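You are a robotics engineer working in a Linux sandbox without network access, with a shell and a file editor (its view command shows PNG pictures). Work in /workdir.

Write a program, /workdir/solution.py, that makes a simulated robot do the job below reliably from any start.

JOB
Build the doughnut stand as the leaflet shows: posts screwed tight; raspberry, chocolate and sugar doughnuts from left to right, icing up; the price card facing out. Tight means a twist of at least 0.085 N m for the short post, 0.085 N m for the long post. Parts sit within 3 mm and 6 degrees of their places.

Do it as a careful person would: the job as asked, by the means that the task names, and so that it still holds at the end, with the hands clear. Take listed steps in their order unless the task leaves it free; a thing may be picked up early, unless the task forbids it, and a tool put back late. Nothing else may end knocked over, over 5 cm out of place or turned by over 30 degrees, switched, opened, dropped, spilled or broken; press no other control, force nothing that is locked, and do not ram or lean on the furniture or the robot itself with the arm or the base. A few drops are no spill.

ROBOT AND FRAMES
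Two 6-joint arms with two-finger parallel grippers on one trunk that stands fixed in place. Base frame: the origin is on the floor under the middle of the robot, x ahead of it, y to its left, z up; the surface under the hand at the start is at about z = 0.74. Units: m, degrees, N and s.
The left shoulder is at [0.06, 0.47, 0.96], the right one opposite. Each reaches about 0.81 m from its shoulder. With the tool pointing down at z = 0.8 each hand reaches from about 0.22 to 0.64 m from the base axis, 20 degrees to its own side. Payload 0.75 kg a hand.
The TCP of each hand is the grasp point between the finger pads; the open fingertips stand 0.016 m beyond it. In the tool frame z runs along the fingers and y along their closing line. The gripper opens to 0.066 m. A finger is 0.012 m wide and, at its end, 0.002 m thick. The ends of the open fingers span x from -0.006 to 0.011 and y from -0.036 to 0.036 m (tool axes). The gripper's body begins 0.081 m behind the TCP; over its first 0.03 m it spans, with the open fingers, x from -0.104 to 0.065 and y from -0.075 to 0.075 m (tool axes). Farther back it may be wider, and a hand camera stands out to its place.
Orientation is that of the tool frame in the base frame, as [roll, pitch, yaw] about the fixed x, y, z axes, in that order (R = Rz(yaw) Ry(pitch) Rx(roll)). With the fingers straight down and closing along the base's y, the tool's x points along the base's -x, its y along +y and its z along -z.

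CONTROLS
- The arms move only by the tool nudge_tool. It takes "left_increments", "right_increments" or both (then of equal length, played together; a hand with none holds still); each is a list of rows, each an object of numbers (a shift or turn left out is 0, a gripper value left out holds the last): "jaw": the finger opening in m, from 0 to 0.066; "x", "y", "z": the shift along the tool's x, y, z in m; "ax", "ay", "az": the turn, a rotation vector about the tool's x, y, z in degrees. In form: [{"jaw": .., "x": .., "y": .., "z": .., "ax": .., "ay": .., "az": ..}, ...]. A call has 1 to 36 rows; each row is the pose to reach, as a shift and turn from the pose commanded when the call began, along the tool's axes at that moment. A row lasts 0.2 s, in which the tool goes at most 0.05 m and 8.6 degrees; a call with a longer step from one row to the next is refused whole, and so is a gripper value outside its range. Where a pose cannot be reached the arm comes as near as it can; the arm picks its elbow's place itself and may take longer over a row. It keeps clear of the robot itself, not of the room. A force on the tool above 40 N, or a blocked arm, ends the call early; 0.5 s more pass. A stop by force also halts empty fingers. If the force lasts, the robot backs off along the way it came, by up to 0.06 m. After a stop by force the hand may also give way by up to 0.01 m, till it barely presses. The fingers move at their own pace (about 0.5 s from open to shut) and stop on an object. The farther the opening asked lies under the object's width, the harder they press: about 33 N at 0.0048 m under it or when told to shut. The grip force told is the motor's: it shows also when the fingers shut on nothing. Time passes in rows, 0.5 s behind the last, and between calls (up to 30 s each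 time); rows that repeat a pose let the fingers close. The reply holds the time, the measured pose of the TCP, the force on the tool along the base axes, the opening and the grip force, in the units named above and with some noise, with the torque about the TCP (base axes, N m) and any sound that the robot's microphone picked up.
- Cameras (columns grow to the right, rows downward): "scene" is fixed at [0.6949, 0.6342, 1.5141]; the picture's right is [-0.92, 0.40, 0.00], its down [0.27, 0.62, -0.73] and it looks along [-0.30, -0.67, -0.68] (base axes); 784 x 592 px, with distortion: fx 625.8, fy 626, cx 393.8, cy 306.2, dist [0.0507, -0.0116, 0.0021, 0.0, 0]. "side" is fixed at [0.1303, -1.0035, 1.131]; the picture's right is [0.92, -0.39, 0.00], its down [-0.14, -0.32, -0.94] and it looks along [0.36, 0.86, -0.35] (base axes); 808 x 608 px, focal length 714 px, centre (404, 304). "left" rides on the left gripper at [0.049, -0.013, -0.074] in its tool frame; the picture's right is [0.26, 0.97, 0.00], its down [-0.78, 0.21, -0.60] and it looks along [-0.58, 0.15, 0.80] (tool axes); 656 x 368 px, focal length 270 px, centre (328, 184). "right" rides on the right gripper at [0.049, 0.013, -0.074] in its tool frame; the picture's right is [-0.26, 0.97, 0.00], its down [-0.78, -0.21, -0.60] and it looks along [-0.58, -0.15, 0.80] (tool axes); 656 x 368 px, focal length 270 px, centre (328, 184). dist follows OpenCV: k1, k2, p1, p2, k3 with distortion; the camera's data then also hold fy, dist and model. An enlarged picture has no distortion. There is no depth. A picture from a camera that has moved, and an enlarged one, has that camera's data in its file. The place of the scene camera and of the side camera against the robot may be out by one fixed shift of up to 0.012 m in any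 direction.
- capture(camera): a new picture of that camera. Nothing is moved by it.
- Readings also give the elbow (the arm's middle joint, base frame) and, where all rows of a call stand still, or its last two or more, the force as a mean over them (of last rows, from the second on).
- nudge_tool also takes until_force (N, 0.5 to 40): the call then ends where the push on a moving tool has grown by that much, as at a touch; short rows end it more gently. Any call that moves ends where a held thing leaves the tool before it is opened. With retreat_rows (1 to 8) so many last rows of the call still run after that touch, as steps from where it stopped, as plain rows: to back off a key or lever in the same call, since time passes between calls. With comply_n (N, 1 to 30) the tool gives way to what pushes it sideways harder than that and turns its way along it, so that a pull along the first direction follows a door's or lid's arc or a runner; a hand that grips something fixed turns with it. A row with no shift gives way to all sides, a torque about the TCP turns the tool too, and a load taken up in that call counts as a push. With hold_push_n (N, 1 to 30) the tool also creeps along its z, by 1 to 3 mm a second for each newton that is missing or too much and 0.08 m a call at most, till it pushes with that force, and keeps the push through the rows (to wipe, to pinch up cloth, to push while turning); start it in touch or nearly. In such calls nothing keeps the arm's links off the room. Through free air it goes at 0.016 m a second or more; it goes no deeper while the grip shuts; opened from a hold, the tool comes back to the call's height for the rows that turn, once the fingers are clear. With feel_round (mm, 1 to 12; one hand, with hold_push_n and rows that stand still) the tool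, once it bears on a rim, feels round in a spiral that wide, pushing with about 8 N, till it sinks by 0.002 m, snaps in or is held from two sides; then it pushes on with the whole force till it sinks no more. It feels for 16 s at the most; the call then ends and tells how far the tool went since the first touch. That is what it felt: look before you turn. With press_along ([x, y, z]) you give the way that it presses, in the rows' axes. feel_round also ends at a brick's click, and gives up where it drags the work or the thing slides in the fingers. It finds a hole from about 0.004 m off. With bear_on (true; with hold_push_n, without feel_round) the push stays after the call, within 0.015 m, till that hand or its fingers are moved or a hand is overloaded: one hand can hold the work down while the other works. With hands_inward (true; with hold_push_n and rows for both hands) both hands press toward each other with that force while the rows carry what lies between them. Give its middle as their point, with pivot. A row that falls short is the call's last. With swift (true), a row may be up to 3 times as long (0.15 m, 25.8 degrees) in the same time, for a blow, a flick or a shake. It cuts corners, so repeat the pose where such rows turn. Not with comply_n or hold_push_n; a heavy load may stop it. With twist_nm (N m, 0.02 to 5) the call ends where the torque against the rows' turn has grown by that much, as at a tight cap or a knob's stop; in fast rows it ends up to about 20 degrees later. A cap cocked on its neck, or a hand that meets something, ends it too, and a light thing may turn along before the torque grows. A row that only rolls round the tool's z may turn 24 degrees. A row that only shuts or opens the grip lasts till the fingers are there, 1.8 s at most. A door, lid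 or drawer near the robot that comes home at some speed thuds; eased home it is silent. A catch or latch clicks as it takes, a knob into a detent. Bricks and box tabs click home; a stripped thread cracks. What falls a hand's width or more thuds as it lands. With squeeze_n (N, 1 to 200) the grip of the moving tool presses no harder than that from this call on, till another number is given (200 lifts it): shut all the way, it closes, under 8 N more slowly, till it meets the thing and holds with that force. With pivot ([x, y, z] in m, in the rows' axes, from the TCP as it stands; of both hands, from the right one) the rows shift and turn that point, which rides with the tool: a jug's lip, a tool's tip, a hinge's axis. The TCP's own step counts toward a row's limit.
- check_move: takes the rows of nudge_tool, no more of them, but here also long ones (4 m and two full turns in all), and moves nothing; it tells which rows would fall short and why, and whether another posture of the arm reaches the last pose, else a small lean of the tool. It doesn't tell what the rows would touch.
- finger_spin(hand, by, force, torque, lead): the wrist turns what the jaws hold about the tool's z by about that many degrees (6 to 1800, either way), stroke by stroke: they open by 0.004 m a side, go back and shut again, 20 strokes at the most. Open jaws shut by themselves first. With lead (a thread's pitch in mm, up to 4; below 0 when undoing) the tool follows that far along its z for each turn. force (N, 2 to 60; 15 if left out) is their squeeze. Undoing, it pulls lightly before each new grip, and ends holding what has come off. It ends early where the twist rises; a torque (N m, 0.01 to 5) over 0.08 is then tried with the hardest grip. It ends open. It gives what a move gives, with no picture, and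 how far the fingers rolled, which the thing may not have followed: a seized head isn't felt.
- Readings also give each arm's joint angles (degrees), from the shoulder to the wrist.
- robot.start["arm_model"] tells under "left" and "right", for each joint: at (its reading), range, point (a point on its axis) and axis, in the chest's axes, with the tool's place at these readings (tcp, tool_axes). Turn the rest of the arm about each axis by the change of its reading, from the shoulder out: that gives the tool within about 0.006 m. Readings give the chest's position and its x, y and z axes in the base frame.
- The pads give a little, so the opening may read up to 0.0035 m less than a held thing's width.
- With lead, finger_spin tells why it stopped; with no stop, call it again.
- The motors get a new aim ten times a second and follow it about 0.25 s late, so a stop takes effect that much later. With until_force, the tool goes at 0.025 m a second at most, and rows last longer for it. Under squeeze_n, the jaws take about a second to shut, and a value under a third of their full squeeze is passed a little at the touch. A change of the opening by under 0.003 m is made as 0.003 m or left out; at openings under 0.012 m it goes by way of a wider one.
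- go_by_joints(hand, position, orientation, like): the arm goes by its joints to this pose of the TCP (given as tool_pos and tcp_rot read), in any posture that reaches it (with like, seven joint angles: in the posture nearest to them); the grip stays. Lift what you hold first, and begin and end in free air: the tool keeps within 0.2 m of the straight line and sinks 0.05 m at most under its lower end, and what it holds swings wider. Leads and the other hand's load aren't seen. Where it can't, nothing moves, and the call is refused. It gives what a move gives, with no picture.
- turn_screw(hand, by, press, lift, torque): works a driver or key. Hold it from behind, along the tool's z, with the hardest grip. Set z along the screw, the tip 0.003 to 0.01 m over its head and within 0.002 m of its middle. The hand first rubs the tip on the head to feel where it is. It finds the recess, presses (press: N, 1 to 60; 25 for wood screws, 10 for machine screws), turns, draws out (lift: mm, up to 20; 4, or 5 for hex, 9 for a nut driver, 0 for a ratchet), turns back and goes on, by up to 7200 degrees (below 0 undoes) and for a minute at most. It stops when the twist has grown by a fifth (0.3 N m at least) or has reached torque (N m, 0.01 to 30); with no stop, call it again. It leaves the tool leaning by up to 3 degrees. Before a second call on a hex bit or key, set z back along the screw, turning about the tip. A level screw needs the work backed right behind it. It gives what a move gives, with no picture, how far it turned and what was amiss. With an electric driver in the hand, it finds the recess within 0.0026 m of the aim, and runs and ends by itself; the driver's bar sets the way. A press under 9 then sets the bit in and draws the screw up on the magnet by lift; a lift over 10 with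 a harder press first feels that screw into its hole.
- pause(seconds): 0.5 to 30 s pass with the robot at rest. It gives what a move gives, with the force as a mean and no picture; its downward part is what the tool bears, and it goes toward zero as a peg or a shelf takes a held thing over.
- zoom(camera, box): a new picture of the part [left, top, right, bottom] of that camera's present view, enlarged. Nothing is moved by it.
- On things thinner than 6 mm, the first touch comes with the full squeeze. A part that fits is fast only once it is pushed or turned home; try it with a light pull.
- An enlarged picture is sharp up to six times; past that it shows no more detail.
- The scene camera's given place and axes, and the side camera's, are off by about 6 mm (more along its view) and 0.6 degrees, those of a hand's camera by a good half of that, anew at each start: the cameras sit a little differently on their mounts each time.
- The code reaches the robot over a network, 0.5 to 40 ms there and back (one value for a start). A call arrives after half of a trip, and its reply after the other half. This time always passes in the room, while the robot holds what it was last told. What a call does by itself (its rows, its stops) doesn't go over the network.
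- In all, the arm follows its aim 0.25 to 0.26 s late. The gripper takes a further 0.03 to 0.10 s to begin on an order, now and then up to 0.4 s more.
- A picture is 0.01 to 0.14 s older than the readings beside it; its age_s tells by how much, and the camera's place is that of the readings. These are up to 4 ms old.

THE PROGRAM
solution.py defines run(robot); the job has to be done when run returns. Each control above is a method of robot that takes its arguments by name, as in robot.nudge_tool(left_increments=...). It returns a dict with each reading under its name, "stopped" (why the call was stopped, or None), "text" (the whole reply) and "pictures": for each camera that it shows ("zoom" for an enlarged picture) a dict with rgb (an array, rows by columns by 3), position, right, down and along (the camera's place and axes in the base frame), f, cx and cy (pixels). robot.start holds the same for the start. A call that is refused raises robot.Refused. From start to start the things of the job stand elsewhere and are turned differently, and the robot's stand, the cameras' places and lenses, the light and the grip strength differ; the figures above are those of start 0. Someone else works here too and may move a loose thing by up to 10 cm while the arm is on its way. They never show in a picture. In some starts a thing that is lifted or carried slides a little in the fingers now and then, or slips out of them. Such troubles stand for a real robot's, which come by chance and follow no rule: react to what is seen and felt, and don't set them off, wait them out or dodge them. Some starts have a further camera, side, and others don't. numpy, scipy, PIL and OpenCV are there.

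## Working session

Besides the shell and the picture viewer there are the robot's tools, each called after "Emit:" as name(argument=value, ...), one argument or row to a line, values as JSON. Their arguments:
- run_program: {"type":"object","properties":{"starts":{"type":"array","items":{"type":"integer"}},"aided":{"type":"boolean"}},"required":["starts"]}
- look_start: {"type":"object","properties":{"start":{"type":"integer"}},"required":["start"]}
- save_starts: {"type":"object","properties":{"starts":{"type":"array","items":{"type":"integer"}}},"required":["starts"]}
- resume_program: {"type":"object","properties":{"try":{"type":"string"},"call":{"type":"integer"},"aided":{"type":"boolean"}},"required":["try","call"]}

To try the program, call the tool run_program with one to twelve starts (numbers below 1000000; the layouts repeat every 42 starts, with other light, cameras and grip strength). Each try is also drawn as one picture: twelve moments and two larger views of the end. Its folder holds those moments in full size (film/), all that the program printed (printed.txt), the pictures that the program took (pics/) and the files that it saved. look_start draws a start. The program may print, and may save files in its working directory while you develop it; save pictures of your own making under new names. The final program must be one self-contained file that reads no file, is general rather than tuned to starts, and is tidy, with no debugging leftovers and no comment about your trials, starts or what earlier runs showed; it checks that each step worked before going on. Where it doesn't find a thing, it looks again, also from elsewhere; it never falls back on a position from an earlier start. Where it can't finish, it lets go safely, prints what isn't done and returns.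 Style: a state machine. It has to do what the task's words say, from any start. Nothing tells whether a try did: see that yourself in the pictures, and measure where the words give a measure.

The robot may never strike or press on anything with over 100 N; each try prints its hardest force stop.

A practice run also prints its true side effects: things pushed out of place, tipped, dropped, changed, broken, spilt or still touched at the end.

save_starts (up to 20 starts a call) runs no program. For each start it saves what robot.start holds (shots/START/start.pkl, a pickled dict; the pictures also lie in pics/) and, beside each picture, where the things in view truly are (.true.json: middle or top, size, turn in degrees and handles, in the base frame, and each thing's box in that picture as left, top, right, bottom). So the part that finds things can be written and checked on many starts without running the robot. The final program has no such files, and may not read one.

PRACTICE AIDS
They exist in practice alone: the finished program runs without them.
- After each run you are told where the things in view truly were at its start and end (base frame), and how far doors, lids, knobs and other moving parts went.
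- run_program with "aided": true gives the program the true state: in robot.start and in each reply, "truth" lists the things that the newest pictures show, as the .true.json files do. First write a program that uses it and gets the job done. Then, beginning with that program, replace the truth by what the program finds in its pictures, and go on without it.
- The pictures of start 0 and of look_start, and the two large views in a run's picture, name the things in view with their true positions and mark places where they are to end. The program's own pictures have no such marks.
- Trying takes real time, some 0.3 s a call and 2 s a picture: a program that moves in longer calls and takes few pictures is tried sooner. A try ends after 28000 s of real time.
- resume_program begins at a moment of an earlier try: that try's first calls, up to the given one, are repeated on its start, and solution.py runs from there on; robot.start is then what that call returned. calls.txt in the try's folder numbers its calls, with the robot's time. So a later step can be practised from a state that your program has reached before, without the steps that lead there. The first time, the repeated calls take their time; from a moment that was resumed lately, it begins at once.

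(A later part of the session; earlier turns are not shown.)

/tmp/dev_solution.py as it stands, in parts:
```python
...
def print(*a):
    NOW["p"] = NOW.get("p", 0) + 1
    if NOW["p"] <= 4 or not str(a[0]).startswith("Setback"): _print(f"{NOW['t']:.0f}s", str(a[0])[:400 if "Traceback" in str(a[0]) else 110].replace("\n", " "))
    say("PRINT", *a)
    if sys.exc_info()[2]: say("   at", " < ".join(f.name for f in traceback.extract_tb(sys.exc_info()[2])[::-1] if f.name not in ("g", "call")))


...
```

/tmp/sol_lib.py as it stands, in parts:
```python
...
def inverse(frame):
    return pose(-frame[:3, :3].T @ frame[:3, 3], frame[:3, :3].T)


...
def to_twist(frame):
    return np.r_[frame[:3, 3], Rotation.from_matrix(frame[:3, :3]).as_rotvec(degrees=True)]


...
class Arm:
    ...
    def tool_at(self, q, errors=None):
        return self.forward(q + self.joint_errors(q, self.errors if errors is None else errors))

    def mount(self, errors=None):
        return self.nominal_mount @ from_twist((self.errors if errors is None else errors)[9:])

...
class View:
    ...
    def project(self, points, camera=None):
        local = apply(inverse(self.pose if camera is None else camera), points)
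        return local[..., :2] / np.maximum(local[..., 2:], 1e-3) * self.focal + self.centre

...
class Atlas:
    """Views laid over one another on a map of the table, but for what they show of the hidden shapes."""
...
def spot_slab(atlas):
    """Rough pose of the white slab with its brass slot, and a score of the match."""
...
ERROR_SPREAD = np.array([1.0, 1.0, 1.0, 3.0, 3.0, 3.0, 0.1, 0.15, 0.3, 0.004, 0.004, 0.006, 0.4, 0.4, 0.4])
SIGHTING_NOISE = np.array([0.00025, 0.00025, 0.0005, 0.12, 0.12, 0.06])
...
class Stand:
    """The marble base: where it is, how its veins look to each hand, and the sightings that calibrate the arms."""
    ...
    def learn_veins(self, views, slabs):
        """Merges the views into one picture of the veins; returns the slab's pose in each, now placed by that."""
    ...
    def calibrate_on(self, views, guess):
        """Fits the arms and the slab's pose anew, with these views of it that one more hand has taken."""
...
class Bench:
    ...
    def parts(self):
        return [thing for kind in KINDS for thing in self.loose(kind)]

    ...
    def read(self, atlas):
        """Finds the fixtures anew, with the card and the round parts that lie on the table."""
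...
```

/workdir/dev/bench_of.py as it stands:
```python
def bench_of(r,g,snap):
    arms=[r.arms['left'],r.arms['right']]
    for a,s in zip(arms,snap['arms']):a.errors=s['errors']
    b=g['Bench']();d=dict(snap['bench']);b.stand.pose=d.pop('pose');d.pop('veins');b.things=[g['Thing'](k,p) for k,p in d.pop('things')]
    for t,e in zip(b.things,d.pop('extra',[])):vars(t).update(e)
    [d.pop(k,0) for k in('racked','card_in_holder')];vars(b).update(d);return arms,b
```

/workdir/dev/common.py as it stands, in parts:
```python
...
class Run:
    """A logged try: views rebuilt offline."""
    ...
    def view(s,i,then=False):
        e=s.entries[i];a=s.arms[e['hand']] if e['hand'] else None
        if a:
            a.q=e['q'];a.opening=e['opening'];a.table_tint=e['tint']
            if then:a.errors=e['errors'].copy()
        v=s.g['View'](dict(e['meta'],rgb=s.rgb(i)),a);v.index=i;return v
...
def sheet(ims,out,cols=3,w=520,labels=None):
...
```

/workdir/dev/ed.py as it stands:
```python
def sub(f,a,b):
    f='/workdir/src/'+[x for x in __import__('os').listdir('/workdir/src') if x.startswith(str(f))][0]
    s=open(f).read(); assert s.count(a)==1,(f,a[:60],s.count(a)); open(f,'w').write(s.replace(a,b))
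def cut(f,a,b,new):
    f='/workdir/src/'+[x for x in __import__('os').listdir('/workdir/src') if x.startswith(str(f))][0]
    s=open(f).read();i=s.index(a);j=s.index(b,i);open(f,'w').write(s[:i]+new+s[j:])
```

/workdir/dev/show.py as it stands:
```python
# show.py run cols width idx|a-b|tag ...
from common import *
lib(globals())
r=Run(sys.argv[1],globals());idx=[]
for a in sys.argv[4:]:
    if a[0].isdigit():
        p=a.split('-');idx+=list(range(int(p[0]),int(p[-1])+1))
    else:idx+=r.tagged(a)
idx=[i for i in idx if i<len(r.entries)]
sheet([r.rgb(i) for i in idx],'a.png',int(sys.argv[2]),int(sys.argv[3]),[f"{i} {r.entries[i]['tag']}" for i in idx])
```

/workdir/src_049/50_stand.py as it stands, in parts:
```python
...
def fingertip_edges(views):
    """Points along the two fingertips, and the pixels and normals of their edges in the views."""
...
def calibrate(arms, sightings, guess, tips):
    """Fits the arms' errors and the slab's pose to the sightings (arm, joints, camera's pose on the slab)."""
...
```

```bash
cd /workdir; cat src/50_stand.py src/55_calib.py; grep -h "calibrated 15" runs/0[45]*/trace.txt | sed 's/.*calibrated 15//' | python3 -c "
import sys,numpy as np
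A=np.array([l.strip().strip('[]').split() for l in sys.stdin],float)
print(np.round(np.abs(A).max(1),1));print(np.round(A.std(0),1));print(np.round(A.mean(0),1))"
```

```text
# ---------------------------------------------------------------- the marble base, and calibration on it
EDGE_ROUNDING = 0.0006
SLAB_SHAPE = block(np.r_[-SLAB[:2] / 2, -SLAB[2]] + EDGE_ROUNDING, np.r_[SLAB[:2] / 2, 0.0] - EDGE_ROUNDING)
VEIN_CELL = 0.0005
VEIN_GRID = np.stack(np.meshgrid(np.arange(-0.145, 0.145, VEIN_CELL), np.arange(-0.075, 0.075, VEIN_CELL), [0.0],
                                 indexing="ij"), -1)[:, :, 0]


def rate_slab(view):
    return view.white, view.ground


def around_slab(view):
    """The pixels in which nothing but the marble and the ground shows."""
    patch = np.ones((7, 7), np.uint8)
    return view.open * cv2.erode(cv2.morphologyEx((view.plain > 0.5).astype(np.uint8), cv2.MORPH_CLOSE, patch), patch)


def fit_slab(view, guess, spread, reaches):
    """The slab's pose and its support, by its outline; this shows even where a glare hides the veins."""
    return fit_shape([view], SLAB_SHAPE, guess, spread, rate_slab, reaches, count=200, unhidden=around_slab)


def vein_image(view, camera):
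    """The marble's top as seen from above: its veins, and where it is in plain sight."""
    pixels = view.project(VEIN_GRID, camera)
    grey = np.log(view.sample(view.rgb.mean(2, dtype=np.float32), pixels) + 20.0)
    clear = (view.sample(view.white, pixels) > 0.5).astype(np.uint8)
    clear = cv2.morphologyEx(clear, cv2.MORPH_CLOSE, np.ones((5, 5), np.uint8)) > 0
    clear &= (view.sample(view.open, pixels) > 0.99) & np.all(np.abs(VEIN_GRID[..., :2]) < SLAB[:2] / 2 - 0.003, axis=-1)
    for stud in STUDS:
        slant = (stud - camera[:3, 3])[:2] * STUD_HEIGHT / max(camera[2, 3] - STUD_HEIGHT, 0.02)
        clear &= flat_distance(VEIN_GRID, stud[:2] + slant / 2) > np.linalg.norm(slant) / 2 + 0.005
    weight = clear.astype(np.float32)
    level = cv2.GaussianBlur(grey * weight, (0, 0), 8) / (cv2.GaussianBlur(weight, (0, 0), 8) + 1e-4)
    return (cv2.GaussianBlur(grey, (0, 0), 1) - level) * weight, weight


def match_veins(view, camera, veins, reach):
    """Points of the marble and their pixels, by matching patches of its veins."""
    image, weight = (np.pad(layer, reach) for layer in vein_image(view, camera))
    half, points, seen = 16, [], []
    for i in range(half + 20, veins.shape[0] - half - 20, half):
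        for j in range(half + 20, veins.shape[1] - half - 20, half):
            patch = veins[i - half:i + half + 1, j - half:j + half + 1]
            window = np.s_[i - half:i + half + 1 + 2 * reach, j - half:j + half + 1 + 2 * reach]
            if np.isnan(patch).any() or patch.std() < 0.02 or weight[window].sum() < 0.95 * patch.size:
                continue
            match = cv2.matchTemplate(image[window], patch, cv2.TM_CCOEFF_NORMED)
            a, b = np.unravel_index(match.argmax(), match.shape)
            if match[a, b] < 0.75 or not (0 < a < 2 * reach and 0 < b < 2 * reach):
                continue
            near = match[a - 1:a + 2, b - 1:b + 2]
            mixed = (near[2, 2] + near[0, 0] - near[0, 2] - near[2, 0]) / 4
            curve = [[near[0, 1] - 2 * near[1, 1] + near[2, 1], mixed], [mixed, near[1, 0] - 2 * near[1, 1] + near[1, 2]]]
            if np.linalg.eigvalsh(curve)[1] > -0.004:
                continue
            fine = np.linalg.solve(curve, [(near[0, 1] - near[2, 1]) / 2, (near[1, 0] - near[1, 2]) / 2])
            points.append(VEIN_GRID[i, j])
            seen.append(VEIN_GRID[i, j] + np.r_[np.array([a, b]) - reach + np.clip(fine, -1, 1), 0.0] * VEIN_CELL)
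    return np.array(points), view.project(np.reshape(seen, (-1, 3)), camera)


def fit_veins(view, guess, veins, spread, reaches):
    """The slab's pose that makes its veins fit the view, and the number of patches that agree."""
    spread, state, camera, agreeing = np.asarray(spread, float), np.zeros(6), view.pose, 0
    for reach in reaches:
        points, pixels = match_veins(view, inverse(guess @ from_twist(state * spread)) @ camera, veins, reach)
        if len(points) < 6:
            return guess, 0

        def residuals(x, noise):
            placed = apply(guess @ from_twist(x * spread), points)
            scaled = (view.project(placed, camera) - pixels).ravel() / noise
            return np.r_[np.sign(scaled) * np.sqrt(np.log1p(scaled ** 2)), x]

        fine = 0.3 * view.focal / 270
        for noise in (0.5 * reach * fine, fine):
            fit = least_squares(residuals, state, args=(noise,), method="lm", max_nfev=150)
            state = fit.x
        agreeing = int(np.sum(np.abs(fit.fun[:-6]).reshape(-1, 2).max(1) < 1.5))
    return guess @ from_twist(state * spread), agreeing


def fingertip_edges(views):
    """Points along the two fingertips, and the pixels and normals of their edges in the views."""
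    sample = views[0]
    brightest = np.max([view.smooth.mean(2) for view in views], axis=0)
    mount = sample.arm.mount()
    points, hits, normals = [], [], []
    for side in (-1, 1):
        tips = np.array([[x, side * WIDE_OPEN / 2, FINGERTIP[2]] for x in np.linspace(0.001, 0.006, 5)])
        pixels = sample.project(tips, mount)
        along = (pixels[-1] - pixels[0]) / np.linalg.norm(pixels[-1] - pixels[0])
        normal = np.array([along[1], -along[0]]) * side
        steps = np.arange(-30, 30.1, 0.5)
        profile = sample.sample(brightest, pixels[:, None] + steps[None, :, None] * normal).mean(0)
        rise = np.gradient(profile)
        top = int(np.clip(rise.argmax(), 3, len(steps) - 4))
        edge = np.average(steps[top - 3:top + 4], weights=np.maximum(rise[top - 3:top + 4], 1e-6))
        points.append(tips[2])
        hits.append(pixels[2] + edge * normal)
        normals.append(normal)
    return np.array(points), np.array(hits), np.array(normals)


ERROR_SPREAD = np.array([1.0, 1.0, 1.0, 3.0, 3.0, 3.0, 0.1, 0.15, 0.3, 0.004, 0.004, 0.006, 0.4, 0.4, 0.4])
SIGHTING_NOISE = np.array([0.00025, 0.00025, 0.0005, 0.12, 0.12, 0.06])


def calibrate(arms, sightings, guess, tips):
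    """Fits the arms' errors and the slab's pose to the sightings (arm, joints, camera's pose on the slab)."""
    def unpack(x):
        errors = {arm: x[15 * k:15 * k + 15] * ERROR_SPREAD for k, arm in enumerate(arms)}
        return errors, guess @ pose((0.05 * x[-3], 0.05 * x[-2], 0.0), rot_z(10.0 * x[-1]))

    def residuals(x):
        errors, slab = unpack(x)
        parts = [x]
        for arm, q, camera in sightings:
            miss = to_twist(inverse(slab) @ arm.tool_at(q, errors[arm]) @ arm.mount(errors[arm]) @ inverse(camera))
            scaled = miss / SIGHTING_NOISE
            parts.append(scaled / (1 + scaled @ scaled / 40) ** 0.25)
        for view, (points, hits, normals) in tips:
            placed = view.project(points, view.arm.mount(errors[view.arm]))
            parts.append(np.sum((placed - hits) * normals, axis=1) / 0.7)
        return np.concatenate(parts)

    start = np.r_[np.concatenate([arm.errors / ERROR_SPREAD for arm in arms]), np.zeros(3)]
    errors, slab = unpack(least_squares(residuals, start, method="lm", max_nfev=40 * len(start)).x)
    for arm in arms:
        arm.errors = errors[arm]
    return slab


def calibration_poses(arm, stand, obstacles, count):
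    """Views of the slab that tell most about the arm's errors, in a short order."""
    random, points, choices = np.random.default_rng(0), hand_points(WIDE_OPEN), []
    bearing, corners = heading(stand[:3, 3] - arm.shoulder), apply(stand, SLAB_SHAPE)
    for _ in range(6000):
        rotation = (tool_rotation(bearing + random.uniform(-70, 70), random.uniform(-15, 50))
                    @ rot_z(random.uniform(-160, 160)))
        tool = tool_seeing(arm, stand[:3, 3], random.uniform(0.21, 0.36), rotation, random.uniform(70, 130))
        camera = tool @ arm.mount()
        q = arm.joints_for(tool)
        if q is None or q[4] < 20 or q[2] < 30:
            continue
        sight = camera[:3, 3] - stand[:3, 3]
        local = apply(inverse(camera), corners)
        if (lean(sight / np.linalg.norm(sight)) < 50 and np.min(local[:, 1] / local[:, 2]) > -0.80
                and clearance(apply(tool, points), obstacles) > 0.03):
            choices.append(q)
        if len(choices) == 200:
            break
    slopes = []
    for q in choices:
        back = inverse(arm.tool_at(q) @ arm.mount()) @ stand
        moves = [inverse(stand) @ arm.tool_at(q, errors) @ arm.mount(errors) @ back
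                 for errors in arm.errors + 0.1 * np.diag(ERROR_SPREAD)]
        own = np.array([to_twist(move) for move in moves]).T / 0.1
        slopes.append(np.hstack([own, np.diag((0.01, 0.01, 0, 0, 0, 2.0))[:, [0, 1, 5]]]) / SIGHTING_NOISE[:, None])
    known, chosen = np.eye(18), []
    while len(chosen) < min(count, len(choices)):
        gains = [np.linalg.slogdet(known + slope.T @ slope)[1] * (k not in chosen) for k, slope in enumerate(slopes)]
        chosen.append(int(np.argmax(gains)))
        known += slopes[chosen[-1]].T @ slopes[chosen[-1]]
    left, order = [choices[k] for k in chosen], [arm.q]
    while left:
        order.append(left.pop(int(np.argmin([np.abs(q - order[-1]).max() for q in left]))))
    return order[1:]


class Stand:
    """The marble base: where it is, how its veins look to each hand, and the sightings that calibrate the arms."""

    def __init__(self):
        self.pose, self.veins, self.sightings, self.tips = None, {}, [], {}

    def place(self, local):
        return apply(self.pose, local)

    def dazzles(self, arm):
        """Whether the marble is so bright to this hand's camera that its veins are lost."""
        return np.nanstd(self.veins[arm.hand]) < 0.018

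    def locate(self, view, guess):
        """The slab's pose as this view shows it, or None."""
        spread = (0.03, 0.03, 0.001, 0.2, 0.2, 8.0) if view.arm in self.tips else (0.03, 0.03, 0.02, 5.0, 5.0, 8.0)
        for attempt in range(2):
            start = spot_slab(Atlas([view]))[0] if attempt else guess
            if start is None:
                return None
            found, support = fit_slab(view, start, spread, (0.035, 0.015, 0.006, 0.003, 0.002))
            if view.arm in self.tips and support > 0.4 and (fine := self.sharpen(view, found, (8, 3))) is not found:
                return fine
            if support > 0.75 and abs(wrap(heading(found[:, 0]) - heading(guess[:, 0]))) < 30:
                return found
        return None

    def sharpen(self, view, rough, reaches):
        """The slab's pose by its veins, if enough of them show; else the rough one."""
        found, agreeing = fit_veins(view, rough, self.veins[view.arm.hand], (0.01, 0.01, 0.01, 3.0, 3.0, 3.0), reaches)
        return found if agreeing >= 25 else rough

    def track(self, view):
        """The slab's pose as it shows from here, which takes out what is left of the arm's errors; None if unseen."""
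        found, agreeing = fit_veins(view, self.pose, self.veins[view.arm.hand], (0.004, 0.004, 0.001, 0.01, 0.01, 0.4), (16, 4))
        if agreeing >= 8:
            return found
        found, support = fit_slab(view, self.pose, (0.002, 0.002, 0.0005, 0.05, 0.05, 0.2), (0.007, 0.003, 0.0015))
        return found if support > 0.8 else None

    def learn_veins(self, views, slabs):
        """Merges the views into one picture of the veins; returns the slab's pose in each, now placed by that."""
        for _ in range(2):
            images = [vein_image(view, inverse(slab) @ view.pose) for view, slab in zip(views, slabs)]
            weight = sum(weight for _, weight in images)
            veins = sum(image for image, _ in images) / np.maximum(weight, 1)
            self.veins[views[0].arm.hand] = np.where(weight > 0, veins, np.nan).astype(np.float32)
            slabs = [self.sharpen(view, slab, (5,)) for view, slab in zip(views, slabs)]
        return slabs

    def calibrate_on(self, views, guess):
        """Fits the arms and the slab's pose anew, with these views of it that one more hand has taken."""
        seen = [(view, slab) for view in views if (slab := self.locate(view, guess)) is not None]
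        if len(seen) < 0.6 * len(views):
            raise Setback("the base does not show where it was expected")
        views, slabs = zip(*seen)
        self.tips[views[0].arm] = (views[0], fingertip_edges(views))
        slabs = self.learn_veins(views, slabs)
        self.sightings += [(view.arm, view.q, inverse(slab) @ view.pose) for view, slab in zip(views, slabs)]
        self.pose = calibrate(list(self.tips), self.sightings, guess, self.tips.values())


[1.9 1.2 1.8 0.5 1.8 3.9]
[0.6 0.7 0.3 0.5 0.4 1.1 0.2 1.  1.5 0.4 1.4 0.3 1.3 0.7 0.6]
[-0.1 -0.  -0.3  0.4 -0.3  0.2 -0.1  0.2  0.4 -0.1 -1.2  0.6  0.6 -0.1
  0. ]
```

```bash
cd /workdir/dev; python3 show.py 054_start55 3 480 26-33
```

```text
(no output)
```

View /workdir/out/a.png

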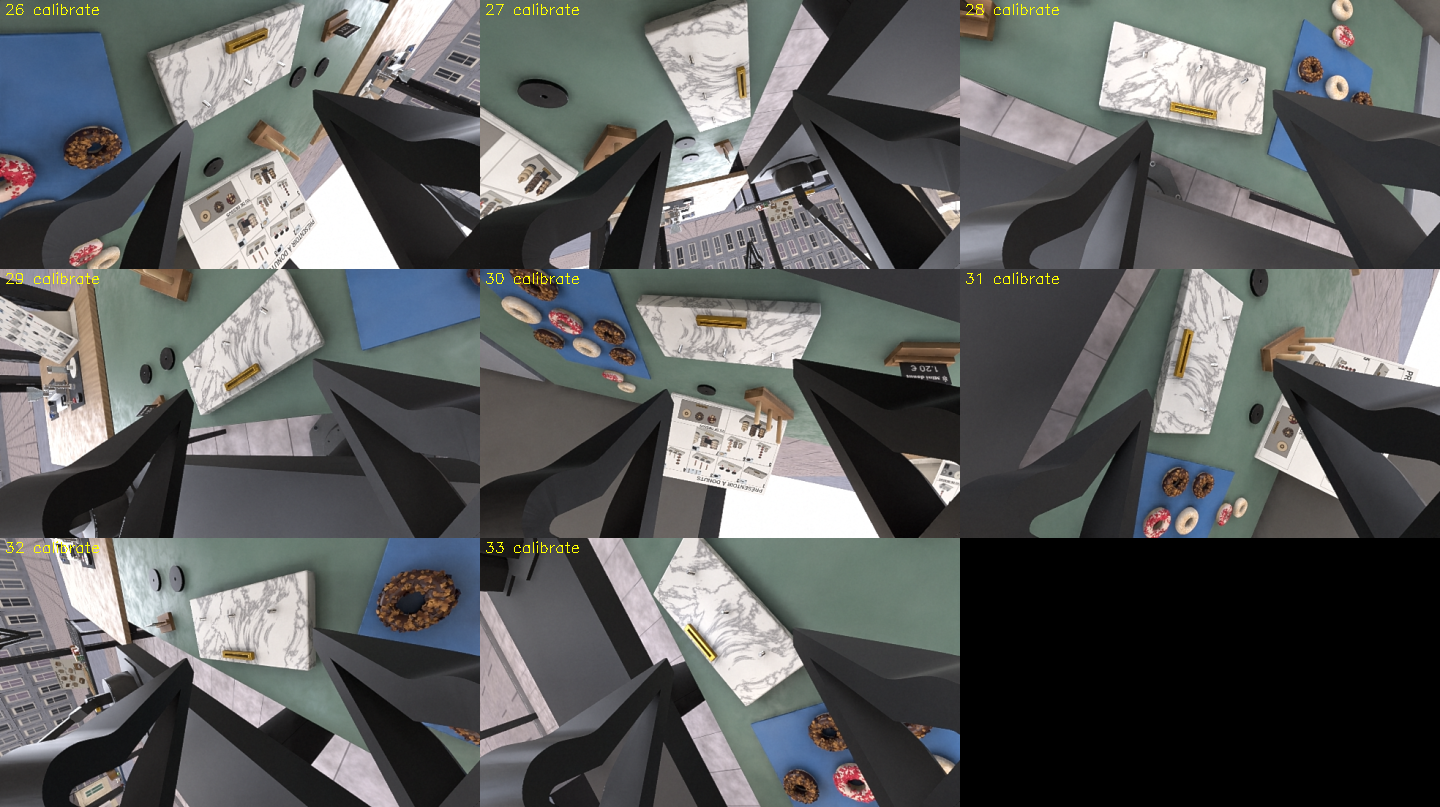

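```bash
cd /workdir/dev; cat > t114.py <<'E'
from t52 import *
import sys
def redo(name,show=False):
    r=Run(name,globals())
    st=Stand();arms=[r.arms['left'],r.arms['right']]
    for a in arms:a.errors=np.zeros(15)
    sv=[e['index'] for e in r.entries if e['tag']=='survey'][:9]
    guess=spot_slab(Atlas([r.view(i) for i in sv]))[0]
    ims=[]
    for a in arms:
        idx=[e['index'] for e in r.entries[:40] if e['tag']=='calibrate' and e['hand']==a.hand]
        views=[r.view(i) for i in idx]
        st.calibrate_on(views,guess);guess=st.pose
        v,(pts,hits,nor)=st.tips[a]
        nominal=v.project(pts,a.mount(np.zeros(15)))
        print(name,a.hand,len([s for s in st.sightings if s[0] is a]),'tip offs px',np.sum((hits-nominal)*nor,1).round(1),'resid',np.sum((v.project(pts,a.mount())-hits)*nor,1).round(1),(a.errors/ERROR_SPREAD).round(1))
        br=np.max([x.smooth.mean(2) for x in views],axis=0);im=np.dstack([br]*3).astype(np.uint8).copy()
        for h,n in zip(hits,nominal):cv2.circle(im,tuple(int(x) for x in h),2,(255,0,0),-1);cv2.circle(im,tuple(int(x) for x in n),2,(0,255,0),-1)
        ims.append(im)
    for arm,q,cam in st.sightings:
        m=to_twist(inverse(st.pose)@arm.tool_at(q)@arm.mount()@inverse(cam))
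        if show:print(arm.hand,(m/SIGHTING_NOISE).round(1))
    if show:sheet(ims,'a.png',2,760)
    return r,st
if __name__=='__main__':redo(sys.argv[1],True)
E
python3 t114.py 054_start55
```

```text
054_start55 left 8 tip offs px [-12.1   2.7] resid [1.3 0.4] [-0.1 -0.1 -0.   0.8 -0.   0.1 -0.  -0.4  0.6  0.8 -0.6  0.4 -0.5  0.   0.1]
054_start55 right 7 tip offs px [-25.2 -11.2] resid [7.6 2.6] [-0.8 -1.3 -0.2  0.3 -0.1 -2.2 -0.5  2.2  3.6 -0.2 -3.9  1.  -1.6 -1.7 -1.4]
left [1.  1.6 0.7 1.4 2.5 0.3]
left [-0.2 -1.  -0.7  1.9  2.4  0.3]
left [-0.3  0.3 -0.5  1.1 -0.4  0.4]
left [ 1.1 -0.3  1.3  3.   0.4  1.5]
left [ 0.9 -0.7 -0.2  2.   0.8  1.7]
left [ 0.6 -0.3  0.1  3.   2.6  0.2]
left [ 1.2 -2.4  0.1  3.1  1.1  1.2]
left [ 0.   1.4  0.1  3.1  0.4 -0.3]
right [-16.   -5.3   0.3  15.1  -5.4 -16.5]
right [18.3 13.9  5.4 -7.3  5.8  6. ]
right [ 6.4 -3.2 -5.2  4.4  5.2  6.4]
right [-0.8  4.9 -2.   0.5 -0.7 -3.7]
right [-7.9  1.   1.5  1.8 -5.1 -6.4]
right [-4.4 -3.4 -6.1 15.2  5.2 -4.7]
right [-12.8 -10.8  -0.1  10.5  10.3  -1. ]
```

View /workdir/out/a.png

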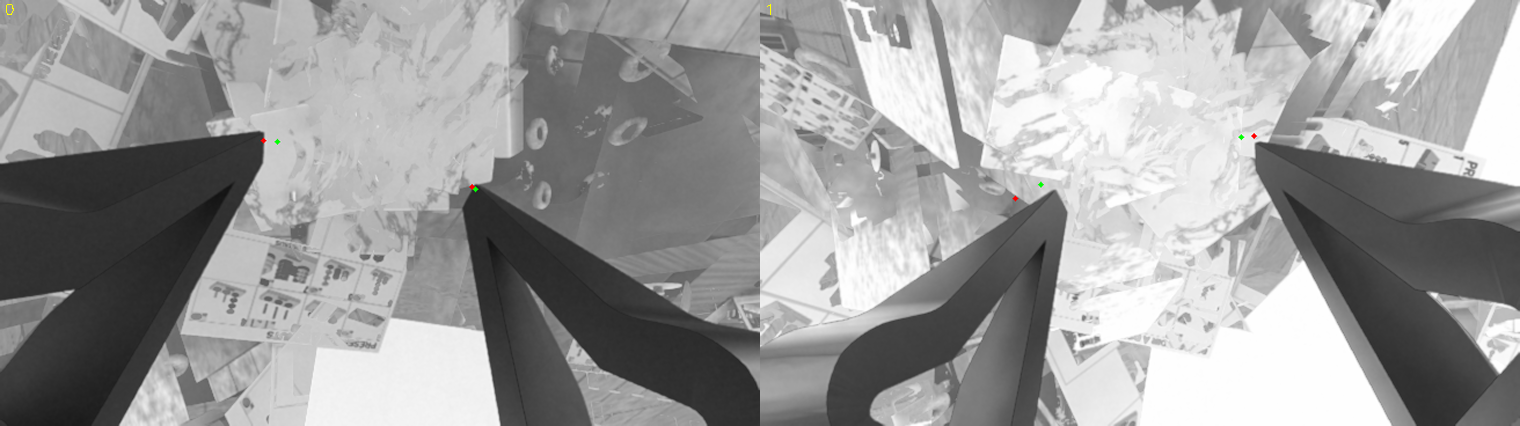

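```bash
cd /workdir/dev; cp -r ../src ../src_054; cat > t115.py <<'E'
from t114 import *
import glob
for path in sorted(glob.glob('/workdir/runs/04[159]_*')+glob.glob('/workdir/runs/03[9]_*')+glob.glob('/workdir/runs/054_*'))[int(sys.argv[1])::2]:
    name=os.path.basename(path)
    try:
        import io,contextlib
        f=io.StringIO()
        with contextlib.redirect_stdout(f):r,st=redo(name)
    except Exception as e:print(name,repr(e)[:80]);continue
    out=name
    for a in st.tips:
        v,(pts,hits,nor)=st.tips[a]
        m=np.array([to_twist(inverse(st.pose)@arm.tool_at(q)@arm.mount()@inverse(cam))/SIGHTING_NOISE for arm,q,cam in st.sightings if arm is a])
        old=[e for e in r.entries if e['hand']==a.hand][-1]['errors']
        out+=f" | n{len(m)} res {np.sum((v.project(pts,a.mount())-hits)*nor,1).round(1)} rms {np.sqrt((m**2).mean()):.1f} max {np.abs(a.errors/ERROR_SPREAD).max():.1f} d {np.abs((a.errors-old)/ERROR_SPREAD).max():.2f}"
    print(out,flush=True)
E
cat > e.py <<'E'
from ed import *
sub(55,'''            parts.append(np.sum((placed - hits) * normals, axis=1) / 0.7)
''','''            scaled = np.sum((placed - hits) * normals, axis=1) / 0.7
            parts.append(scaled / np.sqrt(1 + scaled ** 2 / 40))
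''')
sub(55,'''        self.tips[views[0].arm] = (views[0], fingertip_edges(views))
        slabs = self.learn_veins(views, slabs)
        self.sightings += [(view.arm, view.q, inverse(slab) @ view.pose) for view, slab in zip(views, slabs)]
        self.pose = calibrate(list(self.tips), self.sightings, guess, self.tips.values())
''','''        slabs, arms = self.learn_veins(views, slabs), [*self.tips, views[0].arm]
        self.sightings += [(view.arm, view.q, inverse(slab) @ view.pose) for view, slab in zip(views, slabs)]
        guess = calibrate(arms, self.sightings, guess, self.tips.values())     # tells where to seek the fingertips
        self.tips[arms[-1]] = (views[0], fingertip_edges(views))
        self.pose = calibrate(arms, self.sightings, guess, self.tips.values())
''')
sub(50,"steps = np.arange(-30, 30.1, 0.5)","steps = np.arange(-14, 14.1, 0.5)") if 'np.arange(-30, 30.1' in open('/workdir/src/50_stand.py').read() else sub(55,"steps = np.arange(-30, 30.1, 0.5)","steps = np.arange(-14, 14.1, 0.5)")
E
python3 e.py; python3 t114.py 054_start55; (timeout 560 python3 t115.py 0 > /tmp/a0.txt & timeout 560 python3 t115.py 1 > /tmp/a1.txt; wait); sort /tmp/a0.txt /tmp/a1.txt
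```

```text
054_start55 left 8 tip offs px [-12.1   2.7] resid [1.3 0.4] [-0.1 -0.1 -0.   0.8 -0.   0.1 -0.  -0.4  0.6  0.8 -0.6  0.4 -0.5  0.   0.1]
054_start55 right 7 tip offs px [-25.2 -11.2] resid [7.6 2.6] [-0.8 -1.3 -0.2  0.3 -0.1 -2.2 -0.5  2.2  3.6 -0.2 -3.9  1.  -1.6 -1.7 -1.4]
left [1.  1.6 0.7 1.4 2.5 0.3]
left [-0.2 -1.  -0.7  1.9  2.4  0.3]
left [-0.3  0.3 -0.5  1.1 -0.4  0.4]
left [ 1.1 -0.3  1.3  3.   0.4  1.5]
left [ 0.9 -0.7 -0.2  2.   0.8  1.7]
left [ 0.6 -0.3  0.1  3.   2.6  0.2]
left [ 1.2 -2.4  0.1  3.1  1.1  1.2]
left [ 0.   1.4  0.1  3.1  0.4 -0.3]
right [-16.   -5.3   0.3  15.1  -5.4 -16.5]
right [18.3 13.9  5.4 -7.3  5.8  6. ]
right [ 6.4 -3.2 -5.2  4.4  5.2  6.4]
right [-0.8  4.9 -2.   0.5 -0.7 -3.7]
right [-7.9  1.   1.5  1.8 -5.1 -6.4]
right [-4.4 -3.4 -6.1 15.2  5.2 -4.7]
right [-12.8 -10.8  -0.1  10.5  10.3  -1. ]
039_start13 | n8 res [1.  0.4] rms 1.3 max 1.3 d 0.07 | n7 res [0.5 0.1] rms 0.9 max 1.8 d 0.23
039_start14 | n8 res [-1.1 -1.1] rms 1.8 max 1.0 d 0.03 | n8 res [-0.5 -0.5] rms 1.1 max 1.5 d 0.10
039_start20 | n7 res [ 0.9 -0.4] rms 1.8 max 1.0 d 0.06 | n8 res [-1.2 -0.6] rms 1.8 max 0.7 d 0.13
039_start27 | n8 res [0.  0.3] rms 0.9 max 1.3 d 0.03 | n7 res [0.2 0.3] rms 0.8 max 1.5 d 0.26
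039_start28 | n8 res [ 0.7 -0.3] rms 1.4 max 0.9 d 0.34 | n7 res [0.5 0.6] rms 1.6 max 1.2 d 0.56
039_start30 | n8 res [0.3 0.4] rms 1.2 max 1.2 d 0.06 | n8 res [0.7 0.3] rms 0.9 max 1.0 d 0.13
039_start31 | n8 res [1.1 0.4] rms 0.8 max 1.4 d 0.13 | n8 res [-0.5  0.2] rms 1.8 max 1.1 d 0.21
039_start5 | n8 res [0.6 1.1] rms 1.0 max 1.3 d 0.03 | n8 res [-0.8  0.4] rms 1.0 max 1.1 d 0.09
041_start42 | n8 res [0.2 0.5] rms 1.4 max 0.8 d 0.53 | n8 res [-0.8 -0.3] rms 3.4 max 1.7 d 1.71
041_start45 FileNotFoundError(2, 'No such file or directory')
041_start46 FileNotFoundError(2, 'No such file or directory')
041_start48 FileNotFoundError(2, 'No such file or directory')
041_start49 FileNotFoundError(2, 'No such file or directory')
041_start50 | n8 res [-1.1 -0.2] rms 1.2 max 1.0 d 0.05 | n8 res [0.1 0.7] rms 0.8 max 0.8 d 0.37
041_start51 | n8 res [ 0.1 -0.8] rms 0.8 max 1.5 d 0.11 | n8 res [-0.3 -0.3] rms 0.8 max 1.0 d 0.19
041_start52 | n8 res [-0.2  0.1] rms 0.7 max 1.0 d 0.04 | n8 res [0.1 0.2] rms 0.4 max 1.2 d 0.24
041_start53 FileNotFoundError(2, 'No such file or directory')
041_start57 FileNotFoundError(2, 'No such file or directory')
041_start63 | n8 res [ 0.6 -0.3] rms 0.9 max 1.3 d 0.03 | n7 res [0.1 0.9] rms 1.0 max 1.0 d 0.19
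041_start72 FileNotFoundError(2, 'No such file or directory')
045_start102 | n8 res [-0.2 -0. ] rms 0.7 max 0.7 d 0.00 | n8 res [0.4 0.3] rms 0.8 max 1.1 d 0.00
045_start42 | n8 res [0.1 0.5] rms 1.4 max 0.8 d 0.00 | n7 res [-0.9 -0.3] rms 2.6 max 1.9 d 0.00
045_start50 | n8 res [-0.9 -0.4] rms 1.1 max 1.0 d 0.00 | n8 res [0.  0.6] rms 0.9 max 0.7 d 0.00
045_start56 | n8 res [-1. -1.] rms 1.7 max 0.9 d 0.00 | n8 res [-0.6 -0.6] rms 1.2 max 1.5 d 0.00
045_start60 | n8 res [0.5 0.5] rms 0.8 max 0.6 d 0.00 | n8 res [0.1 0.2] rms 0.7 max 1.1 d 0.00
045_start64 | n8 res [0.7 0.4] rms 0.7 max 1.2 d 0.00 | n7 res [0.5 0.1] rms 1.3 max 1.2 d 0.00
045_start70 | n8 res [ 0.4 -0.9] rms 1.4 max 1.0 d 0.00 | n8 res [1.  1.2] rms 1.1 max 1.2 d 0.00
045_start90 | n8 res [0.9 0.4] rms 1.8 max 1.1 d 0.00 | n8 res [0.5 0.6] rms 0.9 max 0.7 d 0.00
049_start42 | n8 res [0.3 0.7] rms 1.5 max 0.8 d 0.00 | n7 res [-1.1 -0.4] rms 3.0 max 1.8 d 0.00
049_start45 | n8 res [-0.3 -0.8] rms 0.8 max 0.5 d 0.00 | n7 res [-0.4 -0.3] rms 0.8 max 0.5 d 0.00
049_start46 | n8 res [0.7 0.1] rms 1.1 max 1.4 d 0.00 | n8 res [0.  0.1] rms 0.9 max 1.4 d 0.00
049_start48 | n8 res [0.9 0.4] rms 0.8 max 1.1 d 0.00 | n8 res [0.3 0.2] rms 0.7 max 0.9 d 0.00
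049_start49 | n8 res [ 0.3 -0. ] rms 0.7 max 1.6 d 0.00 | n8 res [-0.1  0.4] rms 0.9 max 1.2 d 0.00
049_start53 | n8 res [-0.  -0.1] rms 0.6 max 0.8 d 0.00 | n8 res [-0.3 -0.4] rms 0.4 max 0.9 d 0.00
049_start56 | n8 res [-0.6 -0.8] rms 1.9 max 0.9 d 0.00 | n8 res [-0.7 -0.3] rms 1.1 max 1.5 d 0.00
049_start57 | n8 res [0.6 0.6] rms 0.8 max 1.2 d 0.00 | n6 res [0.1 0. ] rms 0.8 max 1.0 d 0.00
054_start42 | n8 res [0.2 0.5] rms 1.4 max 0.8 d 0.00 | n7 res [-0.9 -0.6] rms 4.2 max 1.8 d 0.00
054_start44 | n8 res [-0.4 -0.1] rms 1.2 max 1.0 d 0.00 | n8 res [0.7 1.7] rms 0.6 max 1.8 d 0.00
054_start47 | n8 res [1.4 1.7] rms 1.3 max 1.0 d 0.00 | n8 res [0.2 0.4] rms 1.1 max 1.1 d 0.00
054_start54 | n8 res [-0.   0.1] rms 0.6 max 1.0 d 0.00 | n8 res [ 0.3 -0.8] rms 1.8 max 0.9 d 0.00
054_start55 | n8 res [1.7 1.4] rms 1.4 max 1.7 d 0.00 | n7 res [7.6 2.6] rms 8.0 max 3.9 d 0.00
054_start58 | n8 res [0.  0.2] rms 0.8 max 0.7 d 0.00 | n6 res [0.1 0.5] rms 0.9 max 0.8 d 0.00
054_start59 | n8 res [0.7 0.5] rms 1.4 max 1.5 d 0.00 | n8 res [-0.5 -0.5] rms 1.6 max 1.1 d 0.00
054_start72 | n8 res [0.4 0.5] rms 0.9 max 1.1 d 0.00 | n8 res [0.5 0.4] rms 1.0 max 0.9 d 0.00Traceback (most recent call last):
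  File "/workdir/dev/e.py", line 2, in <module>
    sub(55,'''            parts.append(np.sum((placed - hits) * normals, axis=1) / 0.7)
    ~~~^^^^^^^^^^^^^^^^^^^^^^^^^^^^^^^^^^^^^^^^^^^^^^^^^^^^^^^^^^^^^^^^^^^^^^^^^^^^^^^^
    ''','''            scaled = np.sum((placed - hits) * normals, axis=1) / 0.7
    ^^^^^^^^^^^^^^^^^^^^^^^^^^^^^^^^^^^^^^^^^^^^^^^^^^^^^^^^^^^^^^^^^^^^^^^^^^^
                parts.append(scaled / np.sqrt(1 + scaled ** 2 / 40))
                ^^^^^^^^^^^^^^^^^^^^^^^^^^^^^^^^^^^^^^^^^^^^^^^^^^^^
    ''')
    ^^^^
  File "/workdir/dev/ed.py", line 3, in sub
    s=open(f).read(); assert s.count(a)==1,(f,a[:60],s.count(a)); open(f,'w').write(s.replace(a,b))
                             ^^^^^^^^^^^^^
AssertionError: ('/workdir/src/55_calib.py', '            parts.append(np.sum((placed - hits) * normals, a', 0)
```

View /workdir/out/a.png

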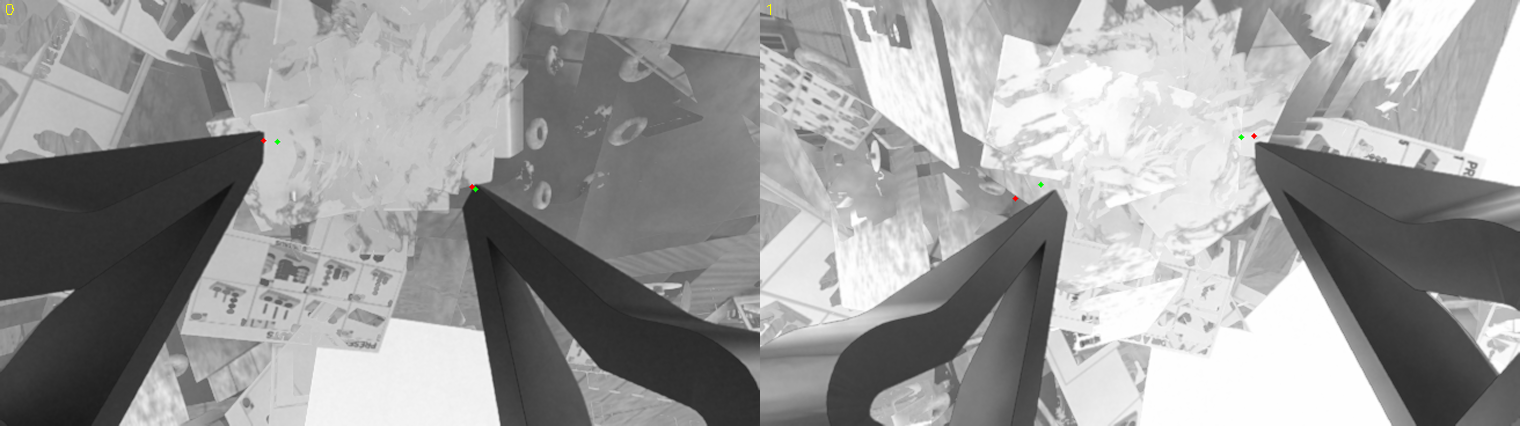

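```bash
cd /workdir/dev; grep -n "^def \|^class " ../src/50_stand.py ../src/55_calib.py | cut -c1-80; python3 - <<'E'
s=open('e.py').read().replace("sub(55,'''            parts.append","sub(50,'''            parts.append")
open('e.py','w').write(s)
E
python3 e.py; diff -r ../src ../src_054 | head -40; python3 t114.py 054_start55;python3 t114.py 054_start42 | tail -8; python3 t114.py 054_start55 >/dev/null
```

```text
../src/50_stand.py:9:def rate_slab(view):
../src/50_stand.py:13:def around_slab(view):
../src/50_stand.py:19:def fit_slab(view, guess, spread, reaches):
../src/50_stand.py:24:def vein_image(view, camera):
../src/50_stand.py:39:def match_veins(view, camera, veins, reach):
../src/50_stand.py:64:def fit_veins(view, guess, veins, spread, reaches):
../src/50_stand.py:85:def fingertip_edges(views):
../src/50_stand.py:111:def calibrate(arms, sightings, guess, tips):
../src/55_calib.py:1:def calibration_poses(arm, stand, obstacles, count):
../src/55_calib.py:38:class Stand:
diff -r ../src/50_stand.py ../src_054/50_stand.py
96c96
<         steps = np.arange(-14, 14.1, 0.5)
---
>         steps = np.arange(-30, 30.1, 0.5)
126,127c126
<             scaled = np.sum((placed - hits) * normals, axis=1) / 0.7
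<             parts.append(scaled / np.sqrt(1 + scaled ** 2 / 40))
---
>             parts.append(np.sum((placed - hits) * normals, axis=1) / 0.7)
diff -r ../src/55_calib.py ../src_054/55_calib.py
94c94,95
<         slabs, arms = self.learn_veins(views, slabs), [*self.tips, views[0].arm]
---
>         self.tips[views[0].arm] = (views[0], fingertip_edges(views))
>         slabs = self.learn_veins(views, slabs)
96,98c97
<         guess = calibrate(arms, self.sightings, guess, self.tips.values())     # tells where to seek the fingertips
<         self.tips[arms[-1]] = (views[0], fingertip_edges(views))
<         self.pose = calibrate(arms, self.sightings, guess, self.tips.values())
---
>         self.pose = calibrate(list(self.tips), self.sightings, guess, self.tips.values())
054_start55 left 8 tip offs px [-12.    2.9] resid [1.2 0.3] [-0.  -0.1 -0.   0.8 -0.   0.1 -0.  -0.4  0.6  0.8 -0.6  0.4 -0.5  0.   0.1]
054_start55 right 7 tip offs px [  9.4 -10.9] resid [0.7 0.1] [-0.5 -0.3  0.1  0.3  0.1 -1.8  0.2  0.6 -0.3 -1.4 -1.4 -0.8 -0.7 -0.1 -0.2]
left [0.3 1.3 0.6 1.7 1.7 0.3]
left [-0.3 -1.3 -0.8  1.9  1.1 -0.1]
left [-0.1  0.6 -0.5  0.3 -0.6 -0.1]
left [0.7 0.1 1.2 2.6 0.7 1. ]
left [ 0.7 -0.2 -0.3  1.1  0.7  1.2]
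left [ 0.1 -0.8 -0.1  3.   1.4 -0. ]
left [ 1.  -2.1  0.1  2.9  1.2  1. ]
left [-0.2  1.5 -0.1  2.4 -0.1 -0.6]
right [-0.2  0.1  0.   0.2 -0.1  0.2]
right [-0.7  1.5  1.4 -3.1 -2.3 -1.2]
right [ 0.2 -0.1  0.3 -2.  -0.2  0.5]
right [-0.7  0.5  0.5 -3.  -2.1 -1.2]
right [ 0.1 -0.6  1.7 -1.5 -1.1 -0. ]
right [-1.  -0.5 -1.4  1.   0.2 -0.6]
right [ 0.1  0.  -0.6  0.5  0.8 -0.7]
left [-0.6  0.2  0.6 -5.5 -1.7  0.2]
right [-0.3 -0.3 -1.5  3.9  1.7  1.1]
right [ 1.3 -0.9  0.   1.7  0.7 -1.8]
right [ 0.4  2.7 -1.3 -0.2  2.6  5.5]
right [ 1.3  0.8  0.9 -3.1  1.1  0.6]
right [ 0.2 -1.   1.7  4.2 -0.7 -0.8]
right [  0.6  -1.6   6.1 -24.9   3.3   0.5]
right [-0.6 -0.6 -1.5 -1.6  0.7  0.8]
```

View /workdir/out/a.png

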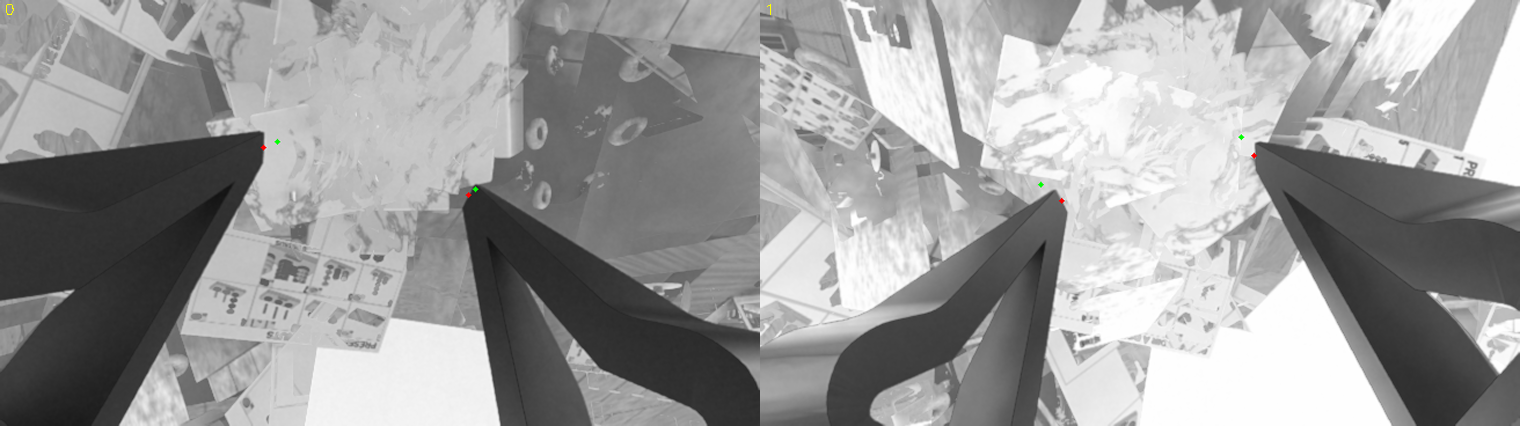

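```bash
cd /workdir/dev; (timeout 560 python3 t115.py 0 > /tmp/a0.txt & timeout 560 python3 t115.py 1 > /tmp/a1.txt; wait); sort /tmp/a0.txt /tmp/a1.txt | grep -v NotFound | cut -c1-130
```

```text
039_start13 | n8 res [1.1 0.4] rms 1.3 max 1.3 d 0.05 | n7 res [ 0.5 -0.3] rms 1.0 max 1.8 d 0.24
039_start14 | n8 res [-1.  -1.2] rms 1.7 max 1.0 d 0.04 | n8 res [-0.7 -0.4] rms 1.0 max 1.5 d 0.06
039_start20 | n7 res [ 0.9 -0.4] rms 1.8 max 1.0 d 0.06 | n8 res [-1.2 -0.6] rms 1.8 max 0.6 d 0.14
039_start27 | n8 res [0.1 0.4] rms 0.9 max 1.3 d 0.03 | n7 res [0.3 0.3] rms 0.8 max 1.5 d 0.29
039_start28 | n8 res [ 0.7 -0.3] rms 1.4 max 0.9 d 0.34 | n7 res [0.4 0.6] rms 1.6 max 1.2 d 0.55
039_start30 | n8 res [0.3 0.4] rms 1.2 max 1.2 d 0.06 | n8 res [0.7 0.3] rms 0.9 max 1.0 d 0.14
039_start31 | n8 res [1.  0.5] rms 0.8 max 1.4 d 0.12 | n8 res [-0.6  0.1] rms 1.8 max 1.1 d 0.22
039_start5 | n8 res [0.6 1.3] rms 1.0 max 1.3 d 0.04 | n8 res [-1.   0.4] rms 1.0 max 1.1 d 0.09
041_start42 | n8 res [0.2 0.4] rms 1.4 max 0.8 d 0.52 | n8 res [-1.  -0.5] rms 3.9 max 1.7 d 1.70
041_start50 | n8 res [-1.2 -0.3] rms 1.2 max 1.0 d 0.04 | n8 res [0.  0.6] rms 0.8 max 0.8 d 0.44
041_start51 | n8 res [-0.2 -0.9] rms 0.8 max 1.5 d 0.10 | n8 res [-0.1 -0.1] rms 0.9 max 1.0 d 0.19
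041_start52 | n8 res [-0.1 -0. ] rms 0.7 max 1.0 d 0.03 | n8 res [0.2 0.3] rms 0.4 max 1.2 d 0.23
041_start63 | n8 res [ 0.4 -0.5] rms 0.9 max 1.3 d 0.03 | n7 res [0.1 0.8] rms 1.0 max 1.0 d 0.18
045_start102 | n8 res [-0.1 -0. ] rms 0.7 max 0.7 d 0.01 | n8 res [0.5 0.4] rms 0.8 max 1.1 d 0.01
045_start42 | n8 res [0.1 0.4] rms 1.4 max 0.8 d 0.02 | n7 res [-1.1 -0.7] rms 2.5 max 1.9 d 0.04
045_start50 | n8 res [-1.  -0.4] rms 1.1 max 1.0 d 0.02 | n8 res [-0.1  0.5] rms 0.9 max 0.8 d 0.05
045_start56 | n8 res [-1.2 -1.1] rms 1.7 max 0.9 d 0.02 | n8 res [-0.5 -0.6] rms 1.2 max 1.5 d 0.03
045_start60 | n8 res [0.5 0.4] rms 0.8 max 0.6 d 0.02 | n8 res [0.  0.2] rms 0.7 max 1.1 d 0.02
045_start64 | n8 res [0.7 0.4] rms 0.7 max 1.2 d 0.03 | n7 res [0.5 0.1] rms 1.3 max 1.2 d 0.01
045_start70 | n8 res [ 0.6 -0.8] rms 1.4 max 1.0 d 0.02 | n8 res [0.9 1.2] rms 1.2 max 1.2 d 0.05
045_start90 | n8 res [0.9 0.4] rms 1.8 max 1.1 d 0.00 | n8 res [0.4 0.7] rms 0.9 max 0.7 d 0.03
049_start42 | n8 res [0.2 0.6] rms 1.5 max 0.8 d 0.02 | n7 res [-1.3 -0.7] rms 2.8 max 1.8 d 0.06
049_start45 | n8 res [-0.4 -0.8] rms 0.8 max 0.5 d 0.01 | n7 res [-0.3 -0.3] rms 0.8 max 0.5 d 0.02
049_start46 | n8 res [0.7 0. ] rms 1.1 max 1.4 d 0.01 | n8 res [-0.   0.2] rms 0.9 max 1.4 d 0.03
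049_start48 | n8 res [0.9 0.4] rms 0.8 max 1.1 d 0.01 | n8 res [0.2 0.2] rms 0.7 max 0.9 d 0.01
049_start49 | n8 res [ 0.3 -0. ] rms 0.7 max 1.6 d 0.01 | n8 res [-0.1  0.5] rms 0.9 max 1.2 d 0.00
049_start53 | n8 res [ 0.  -0.1] rms 0.6 max 0.8 d 0.01 | n8 res [-0.4 -0.4] rms 0.4 max 0.9 d 0.03
049_start56 | n8 res [-0.9 -0.9] rms 1.9 max 0.9 d 0.02 | n8 res [-0.6 -0.4] rms 1.1 max 1.5 d 0.03
049_start57 | n8 res [0.6 0.7] rms 0.7 max 1.2 d 0.02 | n6 res [0.1 0. ] rms 0.8 max 1.0 d 0.01
054_start42 | n8 res [0.1 0.5] rms 1.4 max 0.8 d 0.01 | n7 res [-1.1 -0.9] rms 4.3 max 1.8 d 0.05
054_start44 | n8 res [-0.4 -0.1] rms 1.2 max 1.0 d 0.04 | n8 res [ 0.  -0.1] rms 0.5 max 1.8 d 0.26
054_start47 | n8 res [1.4 1.9] rms 1.2 max 1.0 d 0.07 | n8 res [0.2 0.4] rms 1.1 max 1.1 d 0.02
054_start54 | n8 res [0.  0.1] rms 0.6 max 1.0 d 0.01 | n8 res [ 0.3 -0.8] rms 1.8 max 0.9 d 0.02
054_start55 | n8 res [1.5 0.8] rms 1.2 max 0.8 d 1.16 | n7 res [0.7 0.1] rms 1.1 max 1.8 d 3.95
054_start58 | n8 res [-0.   0.3] rms 0.8 max 0.7 d 0.01 | n6 res [0.1 0.6] rms 0.9 max 0.8 d 0.01
054_start59 | n8 res [0.7 0.4] rms 1.4 max 1.5 d 0.01 | n8 res [-0.5 -0.5] rms 1.6 max 1.2 d 0.01
054_start72 | n8 res [0.4 0.4] rms 0.9 max 1.1 d 0.02 | n8 res [0.5 0.4] rms 1.0 max 0.9 d 0.01
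```

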